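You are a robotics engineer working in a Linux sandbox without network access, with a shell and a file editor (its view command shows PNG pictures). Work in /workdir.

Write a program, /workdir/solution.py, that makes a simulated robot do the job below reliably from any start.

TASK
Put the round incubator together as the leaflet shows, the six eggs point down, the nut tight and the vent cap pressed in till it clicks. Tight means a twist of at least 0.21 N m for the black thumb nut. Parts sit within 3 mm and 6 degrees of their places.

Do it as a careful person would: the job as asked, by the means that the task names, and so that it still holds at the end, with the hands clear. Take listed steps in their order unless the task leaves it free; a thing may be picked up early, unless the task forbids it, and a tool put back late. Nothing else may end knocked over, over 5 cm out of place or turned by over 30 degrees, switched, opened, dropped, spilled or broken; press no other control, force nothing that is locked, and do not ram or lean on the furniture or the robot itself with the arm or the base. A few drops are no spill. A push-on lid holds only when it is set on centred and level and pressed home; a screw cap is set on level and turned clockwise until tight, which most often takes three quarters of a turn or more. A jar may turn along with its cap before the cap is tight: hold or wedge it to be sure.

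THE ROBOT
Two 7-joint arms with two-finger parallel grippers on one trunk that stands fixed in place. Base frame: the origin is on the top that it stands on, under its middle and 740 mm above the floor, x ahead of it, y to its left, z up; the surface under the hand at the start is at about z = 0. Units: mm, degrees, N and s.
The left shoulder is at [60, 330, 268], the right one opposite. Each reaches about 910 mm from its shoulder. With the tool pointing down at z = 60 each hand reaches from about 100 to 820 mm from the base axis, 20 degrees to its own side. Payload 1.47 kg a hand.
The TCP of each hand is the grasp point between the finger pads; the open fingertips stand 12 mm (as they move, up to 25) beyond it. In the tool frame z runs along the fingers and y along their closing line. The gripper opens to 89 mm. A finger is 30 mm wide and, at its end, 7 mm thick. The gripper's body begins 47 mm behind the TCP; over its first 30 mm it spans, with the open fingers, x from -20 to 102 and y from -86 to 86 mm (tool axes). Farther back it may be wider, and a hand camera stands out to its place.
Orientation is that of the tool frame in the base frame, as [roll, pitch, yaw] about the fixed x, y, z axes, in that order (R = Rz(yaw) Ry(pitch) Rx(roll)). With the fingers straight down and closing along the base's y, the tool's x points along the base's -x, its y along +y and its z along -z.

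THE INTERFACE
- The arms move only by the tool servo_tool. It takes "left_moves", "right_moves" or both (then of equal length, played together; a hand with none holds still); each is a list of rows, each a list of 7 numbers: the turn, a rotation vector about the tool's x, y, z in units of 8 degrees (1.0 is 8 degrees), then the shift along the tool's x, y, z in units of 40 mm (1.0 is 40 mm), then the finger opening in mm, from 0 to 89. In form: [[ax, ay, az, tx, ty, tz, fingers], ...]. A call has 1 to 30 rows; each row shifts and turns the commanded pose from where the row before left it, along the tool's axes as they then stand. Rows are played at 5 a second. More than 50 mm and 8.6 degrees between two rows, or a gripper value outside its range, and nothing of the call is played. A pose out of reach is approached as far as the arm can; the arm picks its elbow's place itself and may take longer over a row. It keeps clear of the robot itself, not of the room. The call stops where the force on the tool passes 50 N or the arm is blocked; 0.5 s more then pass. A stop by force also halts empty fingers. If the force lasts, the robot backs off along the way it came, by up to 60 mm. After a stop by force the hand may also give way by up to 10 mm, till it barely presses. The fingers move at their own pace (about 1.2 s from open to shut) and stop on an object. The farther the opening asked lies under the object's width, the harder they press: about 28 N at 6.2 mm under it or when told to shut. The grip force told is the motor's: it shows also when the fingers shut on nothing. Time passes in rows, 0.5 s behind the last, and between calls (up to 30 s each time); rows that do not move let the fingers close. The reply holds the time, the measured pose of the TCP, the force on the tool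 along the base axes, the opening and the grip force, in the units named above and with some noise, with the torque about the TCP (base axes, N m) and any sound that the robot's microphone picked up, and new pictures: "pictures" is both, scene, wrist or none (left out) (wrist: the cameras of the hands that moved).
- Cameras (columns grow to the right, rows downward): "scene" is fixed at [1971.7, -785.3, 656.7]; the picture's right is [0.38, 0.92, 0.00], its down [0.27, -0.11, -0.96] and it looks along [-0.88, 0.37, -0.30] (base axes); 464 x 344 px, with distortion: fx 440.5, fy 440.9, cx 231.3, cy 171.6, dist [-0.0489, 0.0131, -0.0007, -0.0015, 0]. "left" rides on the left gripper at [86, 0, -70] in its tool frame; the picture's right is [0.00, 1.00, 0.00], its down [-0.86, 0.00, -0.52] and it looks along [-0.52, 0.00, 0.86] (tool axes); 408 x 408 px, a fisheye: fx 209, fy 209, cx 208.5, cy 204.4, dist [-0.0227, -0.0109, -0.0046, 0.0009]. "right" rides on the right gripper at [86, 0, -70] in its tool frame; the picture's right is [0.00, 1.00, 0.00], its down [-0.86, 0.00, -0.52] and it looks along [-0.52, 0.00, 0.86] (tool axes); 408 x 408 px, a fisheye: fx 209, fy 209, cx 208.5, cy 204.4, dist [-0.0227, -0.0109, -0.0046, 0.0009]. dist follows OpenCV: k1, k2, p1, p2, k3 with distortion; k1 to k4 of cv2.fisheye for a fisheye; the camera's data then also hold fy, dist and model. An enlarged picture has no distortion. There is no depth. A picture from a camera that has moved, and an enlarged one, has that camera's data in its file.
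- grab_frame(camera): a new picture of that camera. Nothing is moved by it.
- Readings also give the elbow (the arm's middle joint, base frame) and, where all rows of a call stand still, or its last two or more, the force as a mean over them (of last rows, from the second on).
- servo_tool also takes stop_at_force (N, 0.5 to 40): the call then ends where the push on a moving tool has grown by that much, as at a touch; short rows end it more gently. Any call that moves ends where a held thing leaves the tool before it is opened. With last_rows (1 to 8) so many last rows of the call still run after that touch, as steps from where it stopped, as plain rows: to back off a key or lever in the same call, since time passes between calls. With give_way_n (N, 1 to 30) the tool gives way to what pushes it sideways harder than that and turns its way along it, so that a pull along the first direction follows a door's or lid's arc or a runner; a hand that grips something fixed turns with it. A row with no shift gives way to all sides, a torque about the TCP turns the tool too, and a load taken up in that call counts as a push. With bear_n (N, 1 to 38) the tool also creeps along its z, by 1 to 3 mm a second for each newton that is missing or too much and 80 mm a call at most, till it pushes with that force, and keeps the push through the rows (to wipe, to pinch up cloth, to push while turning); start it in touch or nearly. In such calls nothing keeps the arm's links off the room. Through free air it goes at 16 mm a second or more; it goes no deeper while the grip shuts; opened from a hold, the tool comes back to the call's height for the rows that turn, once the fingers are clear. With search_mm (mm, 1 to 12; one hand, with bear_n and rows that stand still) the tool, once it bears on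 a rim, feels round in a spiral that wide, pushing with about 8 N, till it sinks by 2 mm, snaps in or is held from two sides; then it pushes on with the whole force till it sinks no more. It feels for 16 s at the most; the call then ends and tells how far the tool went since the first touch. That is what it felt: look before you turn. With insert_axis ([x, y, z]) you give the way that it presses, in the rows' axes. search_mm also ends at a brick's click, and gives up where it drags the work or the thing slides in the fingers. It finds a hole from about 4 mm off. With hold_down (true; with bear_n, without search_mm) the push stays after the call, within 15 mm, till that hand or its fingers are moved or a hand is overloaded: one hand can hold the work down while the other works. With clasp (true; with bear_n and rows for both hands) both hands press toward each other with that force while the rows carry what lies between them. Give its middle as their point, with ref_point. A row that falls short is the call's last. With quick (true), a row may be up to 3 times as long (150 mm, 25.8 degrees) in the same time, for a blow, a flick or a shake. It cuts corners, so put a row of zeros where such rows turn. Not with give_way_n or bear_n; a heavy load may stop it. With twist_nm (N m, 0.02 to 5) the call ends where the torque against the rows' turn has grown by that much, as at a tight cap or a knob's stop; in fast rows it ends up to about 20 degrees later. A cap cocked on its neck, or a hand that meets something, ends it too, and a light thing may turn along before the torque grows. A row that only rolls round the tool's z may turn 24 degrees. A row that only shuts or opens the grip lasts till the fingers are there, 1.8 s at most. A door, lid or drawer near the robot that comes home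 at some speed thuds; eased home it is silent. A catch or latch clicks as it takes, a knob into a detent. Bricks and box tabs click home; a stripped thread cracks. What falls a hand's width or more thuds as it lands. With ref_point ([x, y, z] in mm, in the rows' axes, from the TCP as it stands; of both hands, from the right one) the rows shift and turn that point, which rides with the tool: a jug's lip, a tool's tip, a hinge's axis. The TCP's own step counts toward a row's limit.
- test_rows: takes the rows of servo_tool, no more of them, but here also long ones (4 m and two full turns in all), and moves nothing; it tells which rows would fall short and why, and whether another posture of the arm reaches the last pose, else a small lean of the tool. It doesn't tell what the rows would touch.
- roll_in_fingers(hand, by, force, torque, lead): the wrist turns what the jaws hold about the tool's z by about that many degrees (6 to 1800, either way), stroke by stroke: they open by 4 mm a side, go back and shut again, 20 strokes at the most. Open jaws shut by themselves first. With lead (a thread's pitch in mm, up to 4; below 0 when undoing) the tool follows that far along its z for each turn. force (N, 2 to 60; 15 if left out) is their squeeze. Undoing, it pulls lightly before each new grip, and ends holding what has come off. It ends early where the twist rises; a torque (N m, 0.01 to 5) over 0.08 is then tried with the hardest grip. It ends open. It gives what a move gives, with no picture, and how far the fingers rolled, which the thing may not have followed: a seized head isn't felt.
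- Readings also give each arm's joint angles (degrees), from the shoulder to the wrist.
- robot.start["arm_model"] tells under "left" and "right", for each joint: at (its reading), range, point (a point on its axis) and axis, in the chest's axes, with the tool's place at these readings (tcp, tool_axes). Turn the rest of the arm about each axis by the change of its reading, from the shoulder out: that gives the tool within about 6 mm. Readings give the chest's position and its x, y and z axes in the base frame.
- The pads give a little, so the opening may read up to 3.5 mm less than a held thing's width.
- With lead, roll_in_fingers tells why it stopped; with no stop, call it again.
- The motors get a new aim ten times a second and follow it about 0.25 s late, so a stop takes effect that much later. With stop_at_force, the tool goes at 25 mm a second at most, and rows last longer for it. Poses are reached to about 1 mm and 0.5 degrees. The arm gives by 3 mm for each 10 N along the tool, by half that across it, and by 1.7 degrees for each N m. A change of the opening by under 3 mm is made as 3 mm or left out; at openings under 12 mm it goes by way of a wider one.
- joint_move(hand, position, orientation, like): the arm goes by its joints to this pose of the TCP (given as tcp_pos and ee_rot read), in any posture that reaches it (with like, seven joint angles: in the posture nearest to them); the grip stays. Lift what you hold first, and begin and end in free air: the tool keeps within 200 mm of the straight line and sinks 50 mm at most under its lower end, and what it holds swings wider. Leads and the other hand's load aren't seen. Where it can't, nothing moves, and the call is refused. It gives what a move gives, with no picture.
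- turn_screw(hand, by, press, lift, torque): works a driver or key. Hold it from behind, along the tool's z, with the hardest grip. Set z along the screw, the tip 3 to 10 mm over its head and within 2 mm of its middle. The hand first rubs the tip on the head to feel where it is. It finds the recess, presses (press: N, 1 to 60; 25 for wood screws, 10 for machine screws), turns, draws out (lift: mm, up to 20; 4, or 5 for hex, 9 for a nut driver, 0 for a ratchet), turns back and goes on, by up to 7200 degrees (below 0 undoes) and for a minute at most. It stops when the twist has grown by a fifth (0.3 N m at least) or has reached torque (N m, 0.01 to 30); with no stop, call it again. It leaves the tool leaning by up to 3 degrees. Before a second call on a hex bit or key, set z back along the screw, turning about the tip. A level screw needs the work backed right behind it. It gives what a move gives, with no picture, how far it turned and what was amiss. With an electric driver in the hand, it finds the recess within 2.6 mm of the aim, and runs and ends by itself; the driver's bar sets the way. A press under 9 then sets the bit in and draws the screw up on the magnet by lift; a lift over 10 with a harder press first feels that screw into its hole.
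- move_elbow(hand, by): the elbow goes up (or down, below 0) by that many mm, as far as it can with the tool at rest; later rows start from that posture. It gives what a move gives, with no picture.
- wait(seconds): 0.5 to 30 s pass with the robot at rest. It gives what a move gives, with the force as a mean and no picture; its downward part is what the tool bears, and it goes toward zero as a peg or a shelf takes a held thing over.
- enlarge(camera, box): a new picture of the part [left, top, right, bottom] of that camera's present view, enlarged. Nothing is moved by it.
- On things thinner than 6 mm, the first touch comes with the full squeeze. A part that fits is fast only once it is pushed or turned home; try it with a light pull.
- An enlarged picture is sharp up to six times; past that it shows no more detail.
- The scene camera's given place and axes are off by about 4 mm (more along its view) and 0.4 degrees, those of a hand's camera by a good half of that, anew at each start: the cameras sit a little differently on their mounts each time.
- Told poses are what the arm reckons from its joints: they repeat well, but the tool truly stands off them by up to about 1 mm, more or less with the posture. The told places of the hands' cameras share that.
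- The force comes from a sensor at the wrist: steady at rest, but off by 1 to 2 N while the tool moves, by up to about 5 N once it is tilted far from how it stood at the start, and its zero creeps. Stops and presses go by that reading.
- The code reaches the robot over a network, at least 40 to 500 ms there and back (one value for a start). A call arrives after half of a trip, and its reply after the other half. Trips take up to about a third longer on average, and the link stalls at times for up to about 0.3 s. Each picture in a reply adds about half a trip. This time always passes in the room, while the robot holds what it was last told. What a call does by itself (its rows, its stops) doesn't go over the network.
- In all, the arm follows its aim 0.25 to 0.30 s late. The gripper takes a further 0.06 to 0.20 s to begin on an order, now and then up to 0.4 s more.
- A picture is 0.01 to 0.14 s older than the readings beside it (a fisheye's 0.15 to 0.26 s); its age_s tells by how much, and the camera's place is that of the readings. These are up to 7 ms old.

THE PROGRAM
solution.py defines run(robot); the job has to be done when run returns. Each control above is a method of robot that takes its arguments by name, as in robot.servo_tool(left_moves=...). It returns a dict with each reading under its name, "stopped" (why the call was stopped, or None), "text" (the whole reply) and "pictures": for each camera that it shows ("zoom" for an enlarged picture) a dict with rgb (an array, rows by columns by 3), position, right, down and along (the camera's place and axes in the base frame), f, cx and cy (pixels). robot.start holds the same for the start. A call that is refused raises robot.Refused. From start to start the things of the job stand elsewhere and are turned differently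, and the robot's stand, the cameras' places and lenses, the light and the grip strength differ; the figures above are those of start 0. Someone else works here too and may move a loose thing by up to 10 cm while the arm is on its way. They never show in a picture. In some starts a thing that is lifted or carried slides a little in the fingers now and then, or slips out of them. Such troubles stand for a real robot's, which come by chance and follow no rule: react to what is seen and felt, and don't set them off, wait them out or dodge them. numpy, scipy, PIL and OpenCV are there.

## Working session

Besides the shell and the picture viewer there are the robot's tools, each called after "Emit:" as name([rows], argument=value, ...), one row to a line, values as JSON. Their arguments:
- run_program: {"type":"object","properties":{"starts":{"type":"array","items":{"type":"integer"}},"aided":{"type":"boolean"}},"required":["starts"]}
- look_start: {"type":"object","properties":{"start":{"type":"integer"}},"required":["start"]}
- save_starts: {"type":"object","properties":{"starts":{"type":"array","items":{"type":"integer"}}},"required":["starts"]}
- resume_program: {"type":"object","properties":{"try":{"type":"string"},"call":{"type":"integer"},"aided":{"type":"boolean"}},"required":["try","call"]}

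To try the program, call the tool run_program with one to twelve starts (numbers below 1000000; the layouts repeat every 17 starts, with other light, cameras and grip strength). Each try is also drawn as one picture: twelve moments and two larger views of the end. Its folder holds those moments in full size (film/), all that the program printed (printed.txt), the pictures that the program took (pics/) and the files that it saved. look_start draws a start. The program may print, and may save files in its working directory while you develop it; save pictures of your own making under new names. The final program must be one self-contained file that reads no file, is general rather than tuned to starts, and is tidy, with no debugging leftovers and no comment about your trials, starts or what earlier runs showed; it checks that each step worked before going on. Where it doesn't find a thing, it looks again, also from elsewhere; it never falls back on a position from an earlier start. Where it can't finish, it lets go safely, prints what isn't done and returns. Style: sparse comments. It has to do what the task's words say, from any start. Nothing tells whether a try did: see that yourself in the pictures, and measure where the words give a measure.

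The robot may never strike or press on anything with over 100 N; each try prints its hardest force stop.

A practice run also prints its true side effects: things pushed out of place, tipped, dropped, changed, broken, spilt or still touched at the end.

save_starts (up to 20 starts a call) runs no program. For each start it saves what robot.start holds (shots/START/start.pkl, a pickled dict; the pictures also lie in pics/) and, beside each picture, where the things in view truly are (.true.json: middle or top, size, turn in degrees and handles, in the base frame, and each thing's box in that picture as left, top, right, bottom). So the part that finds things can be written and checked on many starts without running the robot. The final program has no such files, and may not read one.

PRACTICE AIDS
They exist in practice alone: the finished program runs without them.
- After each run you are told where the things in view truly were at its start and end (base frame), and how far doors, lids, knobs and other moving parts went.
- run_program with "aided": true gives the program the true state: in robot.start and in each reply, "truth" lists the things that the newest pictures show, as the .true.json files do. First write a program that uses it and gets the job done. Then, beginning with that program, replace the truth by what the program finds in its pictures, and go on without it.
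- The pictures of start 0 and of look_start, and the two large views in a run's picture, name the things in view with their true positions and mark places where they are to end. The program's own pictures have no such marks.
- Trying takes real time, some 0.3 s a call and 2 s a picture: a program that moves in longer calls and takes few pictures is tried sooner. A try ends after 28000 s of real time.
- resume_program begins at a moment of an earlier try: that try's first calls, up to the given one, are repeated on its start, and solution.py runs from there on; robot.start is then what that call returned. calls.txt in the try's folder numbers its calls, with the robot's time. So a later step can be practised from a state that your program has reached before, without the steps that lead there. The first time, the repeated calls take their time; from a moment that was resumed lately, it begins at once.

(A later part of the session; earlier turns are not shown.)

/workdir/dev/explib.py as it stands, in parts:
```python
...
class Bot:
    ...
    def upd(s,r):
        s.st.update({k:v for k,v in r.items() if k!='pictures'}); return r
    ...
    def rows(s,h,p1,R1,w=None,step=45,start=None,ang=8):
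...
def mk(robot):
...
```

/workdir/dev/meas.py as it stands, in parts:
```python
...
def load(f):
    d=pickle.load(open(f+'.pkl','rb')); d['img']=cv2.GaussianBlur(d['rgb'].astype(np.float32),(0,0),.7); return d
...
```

```bash
cd /workdir; ls; ls dev runs; cat dev/explib.py
```

```text
dev
pics
runs
shots
solution.py
start0
dev:
e1.py
e2.py
e3.py
e4.py
e5.py
e6.py
explib.py
m1.py
m2.py
m3.py
m4.py
meas.py
mont.py

runs:
002_start1
003_start12
004_start12
005_start12
006_start4
007_start4
008_start4
009_start4
import numpy as np, cv2, pickle, time
from scipy.spatial.transform import Rotation as Rot
np.set_printoptions(precision=2, suppress=True, linewidth=200)
def rotv(v): return Rot.from_rotvec(v).as_matrix()
def logm(R): return Rot.from_matrix(R).as_rotvec()
def down(psi):
    c,s=np.cos(np.radians(psi)),np.sin(np.radians(psi))
    return np.array([[c,s,0],[s,-c,0],[0,0,-1.]])
class Bot:
    def __init__(s,robot):
        s.r=robot; s.st=dict(robot.start); s.n=0; s.w={'left':89,'right':89}; s.shots=[]
    def upd(s,r):
        s.st.update({k:v for k,v in r.items() if k!='pictures'}); return r
    def pose(s,h):
        return np.array(s.st[h+'_tcp_pos'],float), Rot.from_euler('xyz',s.st[h+'_ee_rot'],degrees=True).as_matrix()
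    def rows(s,h,p1,R1,w=None,step=45,start=None,ang=8):
        p0,R0=start or s.pose(h); p1=np.array(p1,float)
        w=s.w[h] if w is None else w
        v=logm(R0.T@R1)
        n=int(max(1,np.ceil(np.linalg.norm(p1-p0)/step),np.ceil(np.degrees(np.linalg.norm(v))/ang)))
        out=[];R=R0
        for i in range(n):
            out.append([*(np.degrees(v)/n/8),*(R.T@(p1-p0)/n/40),w]); R=R@rotv(v/n)
        return [[float(x) for x in r] for r in out]
    def go(s,h,p,R=None,w=None,step=45,ang=8,verbose=True,**kw):
        if R is None: R=s.pose(h)[1]
        if w is not None: s.w[h]=w
        rows=s.rows(h,p,R,w,step,ang=ang)
        for i in range(0,len(rows),30):
            r=s.upd(s.r.servo_tool(**{h+'_moves':rows[i:i+30]},**kw))
            if r['stopped']: break
        p1,R1=s.pose(h)
        if verbose: print('go',h,np.array(p,float),'err',p1-p,np.degrees(logm(R.T@R1)),'q',s.st[h+'_joint angles'],'elb',s.st[h+'_elbow'],'F',s.st[h+'_wrist_force'],'w',s.st[h+'_gripper_width'],s.st[h+'_grip_force'],'t',s.st['t'],r['stopped'])
        return r
    def grip(s,h,w):
        s.w[h]=w
        r=s.upd(s.r.servo_tool(**{h+'_moves':[[0,0,0,0,0,0,w]]}))
        print('grip',h,w,'->',s.st[h+'_gripper_width'],s.st[h+'_grip_force'],s.st[h+'_wrist_force'])
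        return r
    def keep(s,name,p,h):
        d=dict(p); d['name']=name; d['hand']=h
        d['state']={k:v for k,v in s.st.items() if k not in('pictures','text','arm_model')}
        s.shots.append(d); pickle.dump(d,open(name+'.pkl','wb')); cv2.imwrite(name+'.png',p['rgb'][...,::-1]); return d
    def frame(s,cam,name):
        r=s.upd(s.r.grab_frame(camera=cam)); return s.keep(name,r['pictures'][cam],cam)
    def camera(s,cam):
        c=dict(s.r.start['pictures'][cam]) if cam in s.r.start.get('pictures',{}) else dict(CAM0[cam])
        if cam!='scene':
            p,R=s.pose(cam)
            c['position']=p+R@[86,0,-70]; c['right']=R@[0,1,0]; c['down']=R@[-.857,0,-.515]; c['along']=R@[-.515,0,.857]
        return c
    def zoom(s,cam,P,rad,name):
        c=s.camera(cam); uv=project(c,np.array([P],float))[0]
        d=np.linalg.norm(np.array(P)-c['position']); k=c['f']*rad/d
        W,H=(464,344) if cam=='scene' else (408,408)
        box=[int(max(0,uv[0]-k)),int(max(0,uv[1]-k)),int(min(W,uv[0]+k)),int(min(H,uv[1]+k))]
        r=s.upd(s.r.enlarge(camera=cam,box=box)); return s.keep(name,r['pictures']['zoom'],cam)
CAM0={h:dict(f=209.,fy=209.,cx=208.5,cy=204.4,dist=[-0.0227,-0.0109,-0.0046,0.0009],model='fisheye') for h in('left','right')}
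def project(c,P):
    Q=(np.asarray(P,float)-c['position'])@np.array([c['right'],c['down'],c['along']]).T
    m=c.get('model'); 
    if m=='fisheye':
        r=np.hypot(Q[...,0],Q[...,1]); th=np.arctan2(r,Q[...,2]); k=c['dist']; t2=th*th
        td=th*(1+t2*(k[0]+t2*(k[1]+t2*(k[2]+t2*k[3])))); x=Q[...,0]*td/np.maximum(r,1e-9); y=Q[...,1]*td/np.maximum(r,1e-9)
    else:
        x=Q[...,0]/Q[...,2]; y=Q[...,1]/Q[...,2]
        if m=='radial':
            k1,k2,p1,p2,k3=c['dist']; r2=x*x+y*y; g=1+r2*(k1+r2*(k2+r2*k3))
            x,y=x*g+2*p1*x*y+p2*(r2+2*x*x), y*g+p1*(r2+2*y*y)+2*p2*x*y
    return np.stack([c['cx']+c['f']*x,c['cy']+c.get('fy',c['f'])*y],-1)
class Kin:
    def __init__(s,m,st):
        s.q0=np.radians(m['at']); s.lim=np.radians(m['range'])
        C=np.array(st['chest axes']).T; o=np.array(st['chest position'])
        s.pt=np.array(m['point'])@C.T+o; s.ax=np.array(m['axis'])@C.T; s.ax/=np.linalg.norm(s.ax,axis=1)[:,None]
        s.tcp=C@np.array(m['tcp'])+o; s.R=C@np.array(m['tool_axes']).T
    def fk(s,q):
        R=np.eye(3); t=np.zeros(3); P=[];A=[]
        for i in range(7):
            P.append(R@s.pt[i]+t); A.append(R@s.ax[i])
            D=rotv(s.ax[i]*(q[i]-s.q0[i])); t=R@(s.pt[i]-D@s.pt[i])+t; R=R@D
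        return np.array(P),np.array(A),R@s.tcp+t,R@s.R
    def ik(s,p,R,q,n=60,free=None):
        q=np.array(q,float)
        for _ in range(n):
            P,A,t,Rt=s.fk(q)
            e=np.r_[p-t,300*logm(R@Rt.T)]
            if np.linalg.norm(e)<.05: break
            J=np.vstack([np.cross(A,t-P).T,300*A.T])
            if free is not None: J=J*free
            dq=J.T@np.linalg.solve(J@J.T+25*np.eye(6),e); dq*=min(1,.3/np.abs(dq).max())
            q=np.clip(q+dq,s.lim[:,0],s.lim[:,1])
        return q,np.linalg.norm(e)
    def natural(s,p,R):
        d=np.array(p)-s.pt[0]; az=np.arctan2(d[1],d[0]); sg=s.ax[0][2]
        psi=np.arctan2(R[1,0],R[0,0]); j7=((az-psi+np.pi)%(2*np.pi)-np.pi)*sg
        return s.ik(np.array(p,float),R,[az*sg,.3,0,1.6,0,1.2,j7],free=np.array([1,1,0,1,1,1,1.]))
def mk(robot):
    b=Bot(robot); b.K={h:Kin(robot.start['arm_model'][h],robot.start) for h in('left','right')} if 'arm_model' in robot.start else None
    def jm(h,p,R):
        q,e=b.K[h].natural(p,R)
        r=b.upd(robot.joint_move(hand=h,position=list(map(float,p)),orientation=Rot.from_matrix(R).as_euler('xyz',degrees=True).tolist(),like=np.degrees(q).tolist()))
        print('jm',b.st[h+'_tcp_pos'],b.st[h+'_joint angles'],b.st['t'],r['stopped'])
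    b.jm=jm
    def az(h,p): return np.degrees(np.arctan2(p[1]-(330 if h=='left' else -330),p[0]-60))
    b.az=az
    def thing(name,i=0): return [t for t in robot.start['truth'] if t['name']==name][i]
    b.thing=thing
    return b
```

```bash
cd /workdir; cat dev/meas.py; cat dev/e6.py; cat shots/4/pics/000_scene.true.json | head -c 3000
```

```text
from explib import *
def load(f):
    d=pickle.load(open(f+'.pkl','rb')); d['img']=cv2.GaussianBlur(d['rgb'].astype(np.float32),(0,0),.7); return d
def fixcam(c,fx):
    R=np.array([c['right'],c['down'],c['along']]).T
    R2=R@rotv(np.radians(fx[3:6])); d=dict(c); d['position']=c['position']+R@fx[:3]; d['right'],d['down'],d['along']=R2.T; return d
def circ(c,r,z,n=72,a0=0,a1=360):
    a=np.radians(np.linspace(a0,a1,n,endpoint=False)); return np.c_[c[0]+r*np.cos(a),c[1]+r*np.sin(a),np.full(n,z)], np.c_[-np.sin(a),np.cos(a),0*a]
def seg(A,B,n=6):
    t=np.linspace(.2,.8,n)[:,None]; A=np.array(A);B=np.array(B); return A+(B-A)*t, np.tile((B-A)/np.linalg.norm(B-A),(n,1))
def poly(c,r,z,a,k=6):
    V=[[c[0]+r*np.cos(np.radians(a+360/k*i)),c[1]+r*np.sin(np.radians(a+360/k*i)),z] for i in range(k+1)]
    S=[seg(V[i],V[i+1]) for i in range(k)]; return np.vstack([s[0] for s in S]),np.vstack([s[1] for s in S])
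def edges(img,uv,n,w):
    s=np.arange(-w-1,w+1.01,.5); X=(uv[:,None]+n[:,None]*s[None,:,None]).astype(np.float32)
    pr=cv2.remap(img,X[...,0],X[...,1],cv2.INTER_LINEAR,borderMode=cv2.BORDER_REPLICATE)
    g=np.linalg.norm(pr[:,2:]-pr[:,:-2],axis=2); s=s[1:-1]
    pk=(g[:,1:-1]>=g[:,:-2])&(g[:,1:-1]>g[:,2:])
    k=np.argmax(g[:,1:-1]*pk*np.exp(-.5*(s[1:-1]/w*1.3)**2),1)+1; i=np.arange(len(k))
    a,b,c=g[i,k-1],g[i,k],g[i,k+1]; off=s[k]+.25*(a-c)/np.minimum(a-2*b+c,-1e-6)
    ok=pk.any(1)&(b>4)&(uv[:,0]>2)&(uv[:,1]>2)&(uv[:,0]<img.shape[1]-3)&(uv[:,1]<img.shape[0]-3)
    return off,ok
def bundle(views,model,par,free,widths=(2.,1.2,.8,.6,.5),show=None):
    # model(par,view)->list of (P,T)
    def cam(p,v): return fixcam(v,np.array([p.get(v['hand']+str(i),0) for i in range(6)]))
    par=dict(par)
    for k in free: par.setdefault(k,0.)
    for wmm in widths:
        obs=[]
        for v in views:
            c=cam(par,v); M=model(par,v); P=np.vstack([m[0] for m in M]);T=np.vstack([m[1] for m in M])
            uv=project(c,P); t=project(c,P+.01*T)-uv; n=np.c_[t[:,1],-t[:,0]]; n/=np.linalg.norm(n,axis=1)[:,None]
            sc=c['f']/np.linalg.norm(P.mean(0)-c['position'])
            off,ok=edges(v['img'],uv,n,max(1.5,round(wmm*sc*2)/2)); obs.append((uv+n*off[:,None],n,ok,sc))
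        def res(p):
            return [((project(cam(p,v),np.vstack([m[0] for m in model(p,v)]))-o[0])*o[1]).sum(1)[o[2]]/o[3]**.5/2 for v,o in zip(views,obs)]
        for it in range(2):
            r=np.concatenate(res(par)); J=np.array([(np.concatenate(res({**par,k:par[k]+.01}))-r)/.01 for k in free]).T
            d=np.zeros(len(free))
            for _ in range(8):
                w=1/(1+((r+J@d)/(.25*wmm))**2)
                pw=np.array([(.3 if k[-1] in '012' else 30) if k[:-1] in('left','right','scene') else 0 for k in free]); x0=np.array([par[k] for k in free])
                d=-np.linalg.solve(J.T@(J*w[:,None])+np.diag(pw+1e-3),J.T@(w*r)+pw*x0)
            for k,x in zip(free,d): par[k]+=x
    print({k:round(float(par[k]),2) for k in free}); print('med res',[round(float(np.median(abs(x))),2) for x in res(par)])
    if show: draw(views,model,par,show)
    return par
def draw(views,model,par,show,cols=3,k=1.3):
    ims=[]
    for v in views:
        c=fixcam(v,np.array([par.get(v['hand']+str(i),0) for i in range(6)]))
        im=np.zeros((int(408*k)+1,int(464*k)+1,3),np.uint8); a=cv2.resize(v['rgb'][...,::-1],None,fx=k,fy=k,interpolation=cv2.INTER_CUBIC); im[:a.shape[0],:a.shape[1]]=a
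        for m in model(par,v):
            for u in project(c,m[0]):
                u=(u+.5)*k-.5; cv2.circle(im,(int(u[0]*16),int(u[1]*16)),12,(255,0,255),-1,cv2.LINE_AA,4)
        ims.append(im)
    while len(ims)%cols: ims.append(ims[0]*0)
    cv2.imwrite(show,np.vstack([np.hstack(ims[i:i+cols]) for i in range(0,len(ims),cols)]))
def back(c,uv,z):
    d=np.array(c['along'])+np.array(c['right'])*(uv[0]-c['cx'])/c['f']+np.array(c['down'])*(uv[1]-c['cy'])/c['f']
    return c['position']+d*(z-c['position'][2])/d[2]
def run(robot):
    print(robot.start.keys())
    s0=pickle.load(open('/workdir/shots/4/start.pkl','rb'))
    robot.start['arm_model']=s0['arm_model']; robot.start['pictures']={'scene':s0['pictures']['scene']}
    b=mk(robot)
    def extra(r): print('   ',{k:v for k,v in r.items() if not k.startswith(('left_','right_','chest','text','pictures','truth','left j','right j'))})
    def tr(name):
        r=robot.grab_frame(camera='scene'); print('   TRUTH',[(t['centre'],t['yaw'],t['tilt'],t['foot_top_z']) for t in r['truth'] if t['name']==name])
    h='left'
    def raw(rows,**kw):
        r=b.upd(robot.servo_tool(left_moves=rows,**kw)); print('raw',rows[0],len(rows),kw,'->',b.st[h+'_tcp_pos'],b.st[h+'_ee_rot'],b.st[h+'_wrist_force'],b.st[h+'_ft_torque'],b.st[h+'_gripper_width'],b.st[h+'_grip_force'],b.st['t'],r['stopped']); return r
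    T=[time.time(),b.st['t']]
    def lap(n):
        print('LAP',n,'real',round(time.time()-T[0],1),'sim',round(b.st['t']-T[1],1)); T[:]=[time.time(),b.st['t']]
    raw([[0,0,0,0,0,0,0]]); lap('grip')
    for i in range(3): raw([[0,0,0,0,0,0,0]])
    for tw in (.3,.2,.2,.3):
        r=raw([[0,0,.1,0,0,0,0]]*20,twist_nm=tw); print(r['text'].split('chest axes')[1]); raw([[0,0,0,0,0,0,0]]*3)
    lap('twist'); tr('black thumb nut'); tr('round incubator base'); lap('2 pics')
    raw([[0,0,0,0,0,0,45]]); b.w[h]=45
    b.go(h,b.pose(h)[0]+[0,0,80],step=20); lap('up')
    b.upd(robot.wait(seconds=5)); lap('wait')
    def mv(h,p,R=None,w=None,**kw):
        b.go(h,p,R,w,verbose=False,**kw); b.upd(robot.wait(seconds=.5)); R=b.pose(h)[1] if R is None else R
        return b.go(h,p,R,w,**kw)
    def pick(h,P,z,psi,wo,wc,name,zc=200):
        R=down(psi); b.go(h,[*b.pose(h)[0][:2],zc],verbose=False); b.go(h,[P[0],P[1],zc],R,wo,verbose=False)
        mv(h,[P[0],P[1],z+35],R); mv(h,[P[0],P[1],z],R,step=12); b.grip(h,wc); b.upd(robot.wait(seconds=.5))
        b.zoom('scene',[P[0],P[1],z],60,name+'_grip')
        b.go(h,[P[0],P[1],z+30],R,step=15); b.upd(robot.wait(seconds=.5)); print('weight',b.st[h+'_wrist_force'],b.st[h+'_gripper_width'])
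        b.zoom(h,[P[0],P[1],z+30-15],38,name+'_held')
        b.go(h,[P[0],P[1],zc],R,verbose=False)
    def put(h,P,z,psi,f=6,above=25,zc=200):
        R=down(psi); b.go(h,[P[0],P[1],zc],R,verbose=False); mv(h,[P[0],P[1],z+above],R)
        r=b.go(h,[P[0],P[1],z-4],R,step=2,stop_at_force=f); extra(r)
    def off(h,w):
        b.grip(h,w); b.go(h,b.pose(h)[0]+[0,0,60],step=20)
    B=np.array([430.4,45.3])
    pick(h,[210.5,-98],101,-60,66,40,'dome',zc=230); put(h,B,149,-40,f=8,zc=230); b.zoom('scene',[*B,80],120,'dome_on'); off(h,60); tr('clear dome'); b.zoom(h,[*B,100],80,'dome_in')
    pick(h,[598.5,79.85],37,-25,58,33,'cap',zc=230); put(h,B,170,-40,f=5,zc=230); tr('vent cap')
    lap('dome+cap')
    b.grip(h,56); b.go(h,[*B,192],step=20); b.grip(h,16)
    r=b.go(h,[*B,180],step=2,stop_at_force=4)
    for i in range(14):
        r=raw([[0,0,0,0,0,.025,16]]); print(r['text'].split('chest axes')[1][60:]); print([k for k in r if not k.startswith(('left','right','chest'))])
        if r['stopped'] or abs(r['left_wrist_force'][2])>42: break
    tr('vent cap'); lap('press')
    b.go(h,[*B,230],step=20); b.zoom('scene',[*B,140],50,'cap_on'); b.zoom(h,[*B,150],40,'cap_on2')
{"time_s": 0.0, "things": [{"name": "round incubator base", "centre": [430.0, 53.0, 46.0], "size": [200.0, 216.0, 92.0], "yaw": -180.0, "tilt": 0, "foot_top_z": [0.0, 92.0], "box": [153, 156, 234, 203]}, {"name": "water pot", "centre": [456.0, 252.0, 13.0], "size": [42.0, 42.0, 25.0], "yaw": 32.0, "tilt": 0, "foot_top_z": [0.0, 25.0], "box": [259, 182, 275, 197]}, {"name": "water pot", "centre": [797.0, 97.0, 13.0], "size": [42.0, 42.0, 25.0], "yaw": -179.0, "tilt": 0, "foot_top_z": [0.0, 25.0], "box": [175, 251, 199, 275]}, {"name": "water pot", "centre": [871.0, 164.0, 13.0], "size": [42.0, 42.0, 25.0], "yaw":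 -24.0, "tilt": 0, "foot_top_z": [0.0, 25.0], "box": [207, 278, 232, 306]}, {"name": "egg carousel", "centre": [657.0, -79.0, 17.0], "size": [170.0, 167.0, 34.0], "yaw": 175.0, "tilt": 0, "foot_top_z": [0.0, 34.0], "box": [79, 201, 158, 249]}, {"name": "hatching egg", "centre": [429.0, -134.0, 27.0], "size": [42.0, 42.0, 55.0], "yaw": 58.0, "tilt": 0, "foot_top_z": [0.0, 55.0], "box": [120, 167, 136, 186]}, {"name": "hatching egg", "centre": [215.0, 322.0, 27.0], "size": [42.0, 42.0, 55.0], "yaw": 36.0, "tilt": 0, "foot_top_z": [0.0, 55.0], "box": [280, 146, 293, 163]}, {"name": "hatching egg", "centre": [129.0, 67.0, 31.0], "size": [42.0, 42.0, 55.0], "yaw": 180.0, "tilt": 0, "foot_top_z": [4.0, 59.0], "box": [205, 136, 217, 147]}, {"name": "hatching egg", "centre": [378.0, 215.0, 27.0], "size": [42.0, 42.0, 55.0], "yaw": -148.0, "tilt": 0, "foot_top_z": [0.0, 55.0], "box": [246, 163, 261, 183]}, {"name": "hatching egg", "centre": [356.0, 300.0, 27.0], "size": [42.0, 42.0, 55.0], "yaw": 61.0, "tilt": 0, "foot_top_z": [0.0, 55.0], "box": [275, 162, 290, 180]}, {"name": "hatching egg", "centre": [55.0, 91.0, 27.0], "size": [42.0, 42.0, 55.0], "yaw": -169.0, "tilt": 0, "foot_top_z": [0.0, 55.0], "box": [215, 131, 226, 146]}, {"name": "clear dome", "centre": [210.0, -98.0, 48.0], "size": [189.0, 189.0, 95.0], "yaw": -174.0, "tilt": 0, "foot_top_z": [0.0, 95.0], "box": [129, 130, 189, 169]}, {"name": "black thumb nut", "centre": [659.0, 75.0, 9.0], "size": [31.0, 31.0, 18.0], "yaw": -3.0, "tilt": 0, "foot_top_z": [0.0, 18.0], "box": [181, 220, 195, 233]}, {"name": "vent cap", "centre": [598.0, 79.0, 13.0], "size": [40.0, 40.0, 26.0], "yaw": -73.0, "tilt": 0, "foot_top_z": [0.0, 26.0], "box": [185, 203, 203, 219]}, {"name": "leaflet", "centre": [430.0, -319.0, 133.0], "size":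 [420.0, 193.0, 265.0], "yaw": -180.0, "tilt": 0, "foot_top_z": [0.0, 265.0], "box": [-7, 78, 123, 222]}, {"name": "hatching egg holder", "centre": [195.0, 100.0, 13.0], "size": [196.0, 128.0, 26.0], "yaw": 180.0, "tilt": 0, "foot_top_z": [0.0, 26.0], "box": [201, 144, 240, 170]}]}
```

View /workdir/start0/pics/000_scene.png

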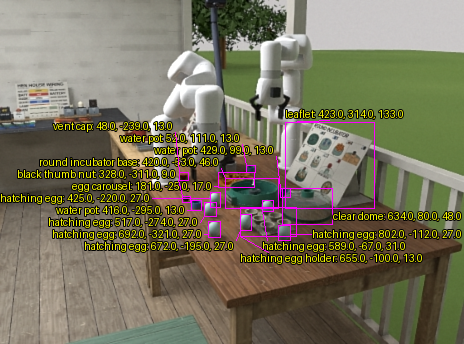

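```bash
cd /workdir; ls runs/005_start12 runs/009_start4 runs/009_start4/pics; cat runs/009_start4/calls.txt | tail -50; cat runs/009_start4/printed.txt | tail -45 | cut -c1-330
```

```text
runs/005_start12:
calls.txt
f0.pkl
f0.png
f1.pkl
f1.png
f2.pkl
f2.png
film
film.png
pics
pole0.pkl
pole0.png
pole1.pkl
pole1.png
pole2.pkl
pole2.png
printed.txt
s0.pkl
s0.png
solution.py

runs/009_start4:
calls.txt
cap_grip.pkl
cap_grip.png
cap_held.pkl
cap_held.png
cap_on.pkl
cap_on.png
cap_on2.pkl
cap_on2.png
dome_grip.pkl
dome_grip.png
dome_held.pkl
dome_held.png
dome_in.pkl
dome_in.png
dome_on.pkl
dome_on.png
film
film.png
pics
printed.txt
solution.py

runs/009_start4/pics:
123_scene.json
123_scene.png
124_scene.json
124_scene.png
139_zoom.json
139_zoom.png
142_zoom.json
142_zoom.png
150_zoom.json
150_zoom.png
153_scene.json
153_scene.png
154_zoom.json
154_zoom.png
165_zoom.json
165_zoom.png
168_zoom.json
168_zoom.png
176_scene.json
176_scene.png
195_scene.json
195_scene.png
197_zoom.json
197_zoom.png
198_zoom.json
198_zoom.png
123 329.9 s servo_tool
124 333.2 s servo_tool
125 333.2 s enlarge
126 334.5 s servo_tool
127 335.8 s servo_tool
128 335.8 s grab_frame
129 335.9 s enlarge
130 336.8 s servo_tool
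131 338.2 s servo_tool
132 339.8 s servo_tool
133 340.9 s wait
134 341.7 s servo_tool
135 343.0 s servo_tool
136 344.0 s wait
137 344.9 s servo_tool
138 346.9 s servo_tool
139 348.0 s wait
140 348.1 s enlarge
141 349.4 s servo_tool
142 350.4 s wait
143 350.5 s enlarge
144 352.1 s servo_tool
145 353.7 s servo_tool
146 354.5 s servo_tool
147 355.6 s wait
148 356.4 s servo_tool
149 359.2 s servo_tool
150 359.3 s grab_frame
151 360.5 s servo_tool
152 361.4 s servo_tool
153 362.8 s servo_tool
154 364.6 s servo_tool
155 365.5 s servo_tool
156 366.3 s servo_tool
157 367.1 s servo_tool
158 368.0 s servo_tool
159 368.8 s servo_tool
160 369.6 s servo_tool
161 370.5 s servo_tool
162 371.3 s servo_tool
163 372.1 s servo_tool
164 372.9 s servo_tool
165 373.8 s servo_tool
166 374.6 s servo_tool
167 375.4 s servo_tool
168 376.3 s servo_tool
169 376.4 s grab_frame
170 377.6 s servo_tool
171 377.7 s enlarge
172 377.8 s enlarge
raw [0, 0, 0, 0, 0, 0.025, 16] 1 {} -> [430.6, 44.9, 185.9] [-179.7, 0.0, -40.1] [0.2, -0.1, 2.7] [-0.03, 0.06, 0.0] 15.7 0.1 365.5 None

['stopped', 'text', 't', 'truth', 'pictures']
raw [0, 0, 0, 0, 0, 0.025, 16] 1 {} -> [430.7, 44.7, 185.9] [-179.7, 0.0, -40.1] [-0.4, 0.4, 4.7] [-0.02, 0.09, 0.0] 15.7 0.0 366.3 None

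['stopped', 'text', 't', 'truth', 'pictures']
raw [0, 0, 0, 0, 0, 0.025, 16] 1 {} -> [430.8, 44.7, 185.8] [-179.8, 0.0, -40.2] [-1.0, -0.3, 6.3] [-0.05, 0.11, 0.0] 15.7 0.1 367.1 None

['stopped', 'text', 't', 'truth', 'pictures']
raw [0, 0, 0, 0, 0, 0.025, 16] 1 {} -> [430.8, 44.7, 185.8] [-179.8, 0.0, -40.2] [-1.8, 0.1, 8.1] [-0.03, 0.14, 0.0] 15.7 0.0 368.0 None

['stopped', 'text', 't', 'truth', 'pictures']
raw [0, 0, 0, 0, 0, 0.025, 16] 1 {} -> [430.8, 44.6, 185.8] [-179.8, 0.0, -40.2] [-2.7, 0.6, 10.1] [0.01, 0.15, 0.0] 15.7 0.0 368.8 None

['stopped', 'text', 't', 'truth', 'pictures']
raw [0, 0, 0, 0, 0, 0.025, 16] 1 {} -> [430.9, 44.5, 185.7] [-179.8, 0.0, -40.2] [-3.3, 1.2, 11.7] [0.02, 0.19, 0.01] 15.7 0.0 369.6 None

['stopped', 'text', 't', 'truth', 'pictures']
raw [0, 0, 0, 0, 0, 0.025, 16] 1 {} -> [430.8, 44.4, 185.7] [-179.7, -0.1, -40.1] [-2.5, 1.4, 13.1] [0.06, 0.17, 0.0] 15.7 0.0 370.5 None

['stopped', 'text', 't', 'truth', 'pictures']
raw [0, 0, 0, 0, 0, 0.025, 16] 1 {} -> [431.2, 44.0, 185.7] [-179.7, -0.1, -40.1] [-3.9, 2.0, 15.0] [0.08, 0.19, 0.01] 15.7 0.0 371.3 None

['stopped', 'text', 't', 'truth', 'pictures']
raw [0, 0, 0, 0, 0, 0.025, 16] 1 {} -> [431.1, 43.9, 185.7] [-179.7, -0.1, -40.1] [-4.2, 2.7, 16.7] [0.08, 0.21, 0.01] 15.7 0.0 372.1 None

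['stopped', 'text', 't', 'truth', 'pictures']
raw [0, 0, 0, 0, 0, 0.025, 16] 1 {} -> [431.2, 43.7, 185.6] [-179.7, -0.1, -40.1] [-4.5, 3.1, 18.3] [0.08, 0.23, 0.01] 15.9 0.0 372.9 None

['stopped', 'text', 't', 'truth', 'pictures']
raw [0, 0, 0, 0, 0, 0.025, 16] 1 {} -> [431.3, 43.8, 185.6] [-179.7, -0.2, -40.2] [-5.1, 2.5, 19.9] [0.06, 0.27, 0.0] 15.9 0.2 373.8 None

['stopped', 'text', 't', 'truth', 'pictures']
raw [0, 0, 0, 0, 0, 0.025, 16] 1 {} -> [431.5, 43.4, 185.7] [-179.7, -0.2, -40.1] [-5.7, 3.8, 21.7] [0.11, 0.28, 0.01] 15.9 0.5 374.6 None

['stopped', 'text', 't', 'truth', 'pictures']
raw [0, 0, 0, 0, 0, 0.025, 16] 1 {} -> [431.6, 43.4, 185.6] [-179.7, -0.2, -40.2] [-6.5, 3.7, 23.3] [0.08, 0.29, 0.0] 15.9 1.0 375.4 None

['stopped', 'text', 't', 'truth', 'pictures']
raw [0, 0, 0, 0, 0, 0.025, 16] 1 {} -> [431.6, 43.4, 185.6] [-179.7, -0.2, -40.2] [-6.4, 3.7, 23.3] [0.09, 0.29, 0.0] 15.9 1.2 376.3 None

['stopped', 'text', 't', 'truth', 'pictures']
   TRUTH [([431.0, 44.0, 147.0], -83.0, 0, [134.0, 160.0])]
LAP press real 33.8 sim 17.1
go left [430.4  45.3 230. ] err [ -1.2   2.1 -13.9] [ 0.  -0.2 -0.1] q [17.2, -0.1, 20.3, 119.1, -0.3, 61.0, -2.4] elb [101.0, 297.8, 560.8] F [0.2, -0.3, 0.4] w 15.7 0.1 t 377.6 None
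```

```bash
cd /workdir; cat > dev/e7.py <<'EOF'
def run(robot):
    s0=pickle.load(open('/workdir/shots/4/start.pkl','rb'))
    robot.start['arm_model']=s0['arm_model']; robot.start['pictures']={'scene':s0['pictures']['scene']}
    b=mk(robot)
    def tr(name):
        r=robot.grab_frame(camera='scene'); print('   TRUTH',[(t['centre'],t['yaw'],t['tilt'],t['foot_top_z']) for t in r['truth'] if t['name']==name])
    h='left'
    def raw(rows,**kw):
        r=b.upd(robot.servo_tool(left_moves=rows,**kw)); print('raw',rows[0],len(rows),kw,'->',b.st[h+'_tcp_pos'],b.st[h+'_ee_rot'],b.st[h+'_wrist_force'],b.st[h+'_ft_torque'],b.st[h+'_gripper_width'],b.st[h+'_grip_force'],b.st['t'],r['stopped'],{k:v for k,v in r.items() if not k.startswith(('left','right','chest','text','truth','pictures','stopped'))}); 
        print('    ',repr(r['text'].split('chest axes')[1][56:])); return r
    raw([[0,0,0,0,0,0,0]])
    raw([[0,0,0,0,0,.05,0]]*8,stop_at_force=4)
    for i in range(14):
        r=raw([[0,0,0,0,0,.025,0]]*(8 if i==0 else 2))
        if r['stopped'] or abs(r['left_wrist_force'][2])>45: break
    tr('vent cap'); tr('clear dome'); tr('round incubator base')
    raw([[0,0,0,0,0,-.3,0]]*5)
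    tr('vent cap')
EOF
cat dev/explib.py dev/e7.py > solution.py
```

```text
(no output)
```

Emit:
resume_program(try="runs/009_start4", call=153, aided=true)

```text
start 4: the program ran to its end; ended at 380 s after 18 calls; force stops 1, the hardest at 50 N; side effects: none; picture: runs/010_start4/film.png
truly, at the start (base frame, mm): round incubator base middle [430.0, 53.0, 46.0], turned -180.0 degrees; water pot middle [456.0, 252.0, 13.0], turned 32.0 degrees; water pot middle [797.0, 97.0, 13.0], turned -179.0 degrees; water pot middle [871.0, 164.0, 13.0], turned -24.0 degrees; egg carousel middle [657.0, -79.0, 17.0], turned 175.0 degrees; hatching egg middle [429.0, -134.0, 27.0], turned 58.0 degrees; hatching egg middle [215.0, 322.0, 27.0], turned 36.0 degrees; hatching egg middle [129.0, 67.0, 31.0], turned 180.0 degrees; hatching egg middle [378.0, 215.0, 27.0], turned -148.0 degrees; hatching egg middle [356.0, 300.0, 27.0], turned 61.0 degrees; hatching egg middle [55.0, 91.0, 27.0], turned -169.0 degrees; clear dome middle [210.0, -98.0, 48.0], turned -174.0 degrees; black thumb nut middle [659.0, 75.0, 9.0], turned -3.0 degrees; vent cap middle [598.0, 79.0, 13.0], turned -73.0 degrees; leaflet middle [430.0, -319.0, 133.0], turned -180.0 degrees; hatching egg holder middle [195.0, 100.0, 13.0], turned 180.0 degrees
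truly, at the end (base frame, mm): round incubator base middle [430.0, 53.0, 46.0], turned 180.0 degrees; water pot middle [797.0, 97.0, 13.0], turned -179.0 degrees; water pot middle [871.0, 164.0, 13.0], turned -24.0 degrees; egg carousel middle [430.0, 45.0, 59.0], turned 180.0 degrees; hatching egg middle [429.0, -134.0, 27.0], turned 58.0 degrees; hatching egg middle [215.0, 322.0, 27.0], turned 36.0 degrees; hatching egg middle [129.0, 67.0, 31.0], turned 180.0 degrees; hatching egg middle [378.0, 215.0, 27.0], turned -148.0 degrees; hatching egg middle [356.0, 300.0, 27.0], turned 61.0 degrees; hatching egg middle [55.0, 91.0, 27.0], turned -169.0 degrees; clear dome middle [431.0, 44.0, 96.0], turned -153.0 degrees; black thumb nut middle [430.0, 45.0, 85.0], turned -38.0 degrees; vent cap middle [431.0, 44.0, 146.0], turned -83.0 degrees; hatching egg holder middle [195.0, 100.0, 13.0], turned 180.0 degrees; leaflet middle [430.0, -319.0, 133.0], turned -180.0 degrees
 0, 0.025, 0] 2 {} -> [431.4, 44.4, 184.8] [-179.6, -0.1, -40.1] [-4.8, 3.3, 17.8] [0.13, 0.23, 0.01] 0.0 22.1 369.0 None {'t': 369.0}
     '.0]]'
raw [0, 0, 0, 0, 0, 0.025, 0] 2 {} -> [432.5, 43.3, 184.6] [-179.6, -0.4, -40.1] [-3.3, 2.3, 20.1] [0.11, 0.2, 0.0] 0.0 22.3 370.1 None {'t': 370.1}
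     '.0]]'
raw [0, 0, 0, 0, 0, 0.025, 0] 2 {} -> [432.6, 43.2, 184.5] [-179.6, -0.3, -40.1] [-5.3, 3.6, 23.8] [0.15, 0.26, 0.0] 0.0 21.9 371.1 None {'t': 371.1}
     '.0]]'
raw [0, 0, 0, 0, 0, 0.025, 0] 2 {} -> [432.3, 43.5, 183.8] [-179.6, -0.2, -40.1] [-7.0, 5.0, 26.4] [0.19, 0.32, 0.0] 0.0 22.1 372.1 None {'t': 372.1, 'heard': 'snap'}
     '.0]]\nheard: snap'
raw [0, 0, 0, 0, 0, 0.025, 0] 2 {} -> [432.3, 43.5, 183.8] [-179.5, -0.3, -40.1] [-7.8, 5.6, 29.7] [0.22, 0.38, 0.0] 0.0 22.0 373.2 None {'t': 373.2}
     '.0]]'
raw [0, 0, 0, 0, 0, 0.025, 0] 2 {} -> [432.3, 43.5, 183.7] [-179.5, -0.2, -40.1] [-9.3, 6.9, 33.4] [0.25, 0.45, 0.01] 0.0 22.0 374.2 None {'t': 374.2}
     '.0]]'
raw [0, 0, 0, 0, 0, 0.025, 0] 2 {} -> [432.4, 43.5, 183.7] [-179.5, -0.2, -40.1] [-11.1, 8.3, 37.2] [0.29, 0.47, 0.0] 0.0 21.8 375.2 None {'t': 375.2}
     '.0]]'
raw [0, 0, 0, 0, 0, 0.025, 0] 2 {} -> [432.4, 43.4, 183.7] [-179.5, -0.2, -40.1] [-12.8, 9.4, 41.0] [0.35, 0.52, 0.0] 0.0 22.2 376.2 None {'t': 376.2}
     '.0]]'
raw [0, 0, 0, 0, 0, 0.025, 0] 2 {} -> [432.4, 43.4, 183.7] [-179.4, -0.2, -40.1] [-14.4, 10.8, 44.7] [0.37, 0.58, 0.0] 0.0 21.6 377.3 None {'t': 377.3}
     '.0]]'
raw [0, 0, 0, 0, 0, 0.025, 0] 2 {} -> [432.1, 43.8, 184.0] [-179.5, -0.1, -40.1] [0.1, 0.6, 0.2] [-0.09, 0.0, 0.0] 0.0 22.3 378.3 stopped in row 2 (left hand): the force on the tool passed its limit at 50 N (the readings are from after the stop); the commanded pose is now the measured one {'t': 378.3, 'stops so far': '1, the hardest at 50 N'}
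     '.0]]\nstops so far: 1, the hardest at 50 N\nstopped in row 2 (left hand): the force on the tool passed its limit at 50 N (the readings are from after the stop); the commanded pose is now the measured one'
   TRUTH [([431.0, 44.0, 146.0], -83.0, 0, [133.0, 159.0])]
   TRUTH [([431.0, 44.0, 96.0], -153.0, 0, [48.0, 143.0])]
   TRUTH [([430.0, 53.0, 46.0], 180.0, 0, [0.0, 92.0])]
raw [0, 0, 0, 0, 0, -0.3, 0] 5 {} -> [432.1, 43.2, 243.2] [-179.4, -0.2, -40.1] [0.0, 0.0, 0.5] [0.01, -0.01, 0.0] 0.0 22.3 380.3 None {'t': 380.3, 'stops so far': '1, the hardest at 50 N'}
     'ops so far: 1, the hardest at 50 N'
   TRUTH [([431.0, 44.0, 146.0], -83.0, 0, [133.0, 159.0])]
```

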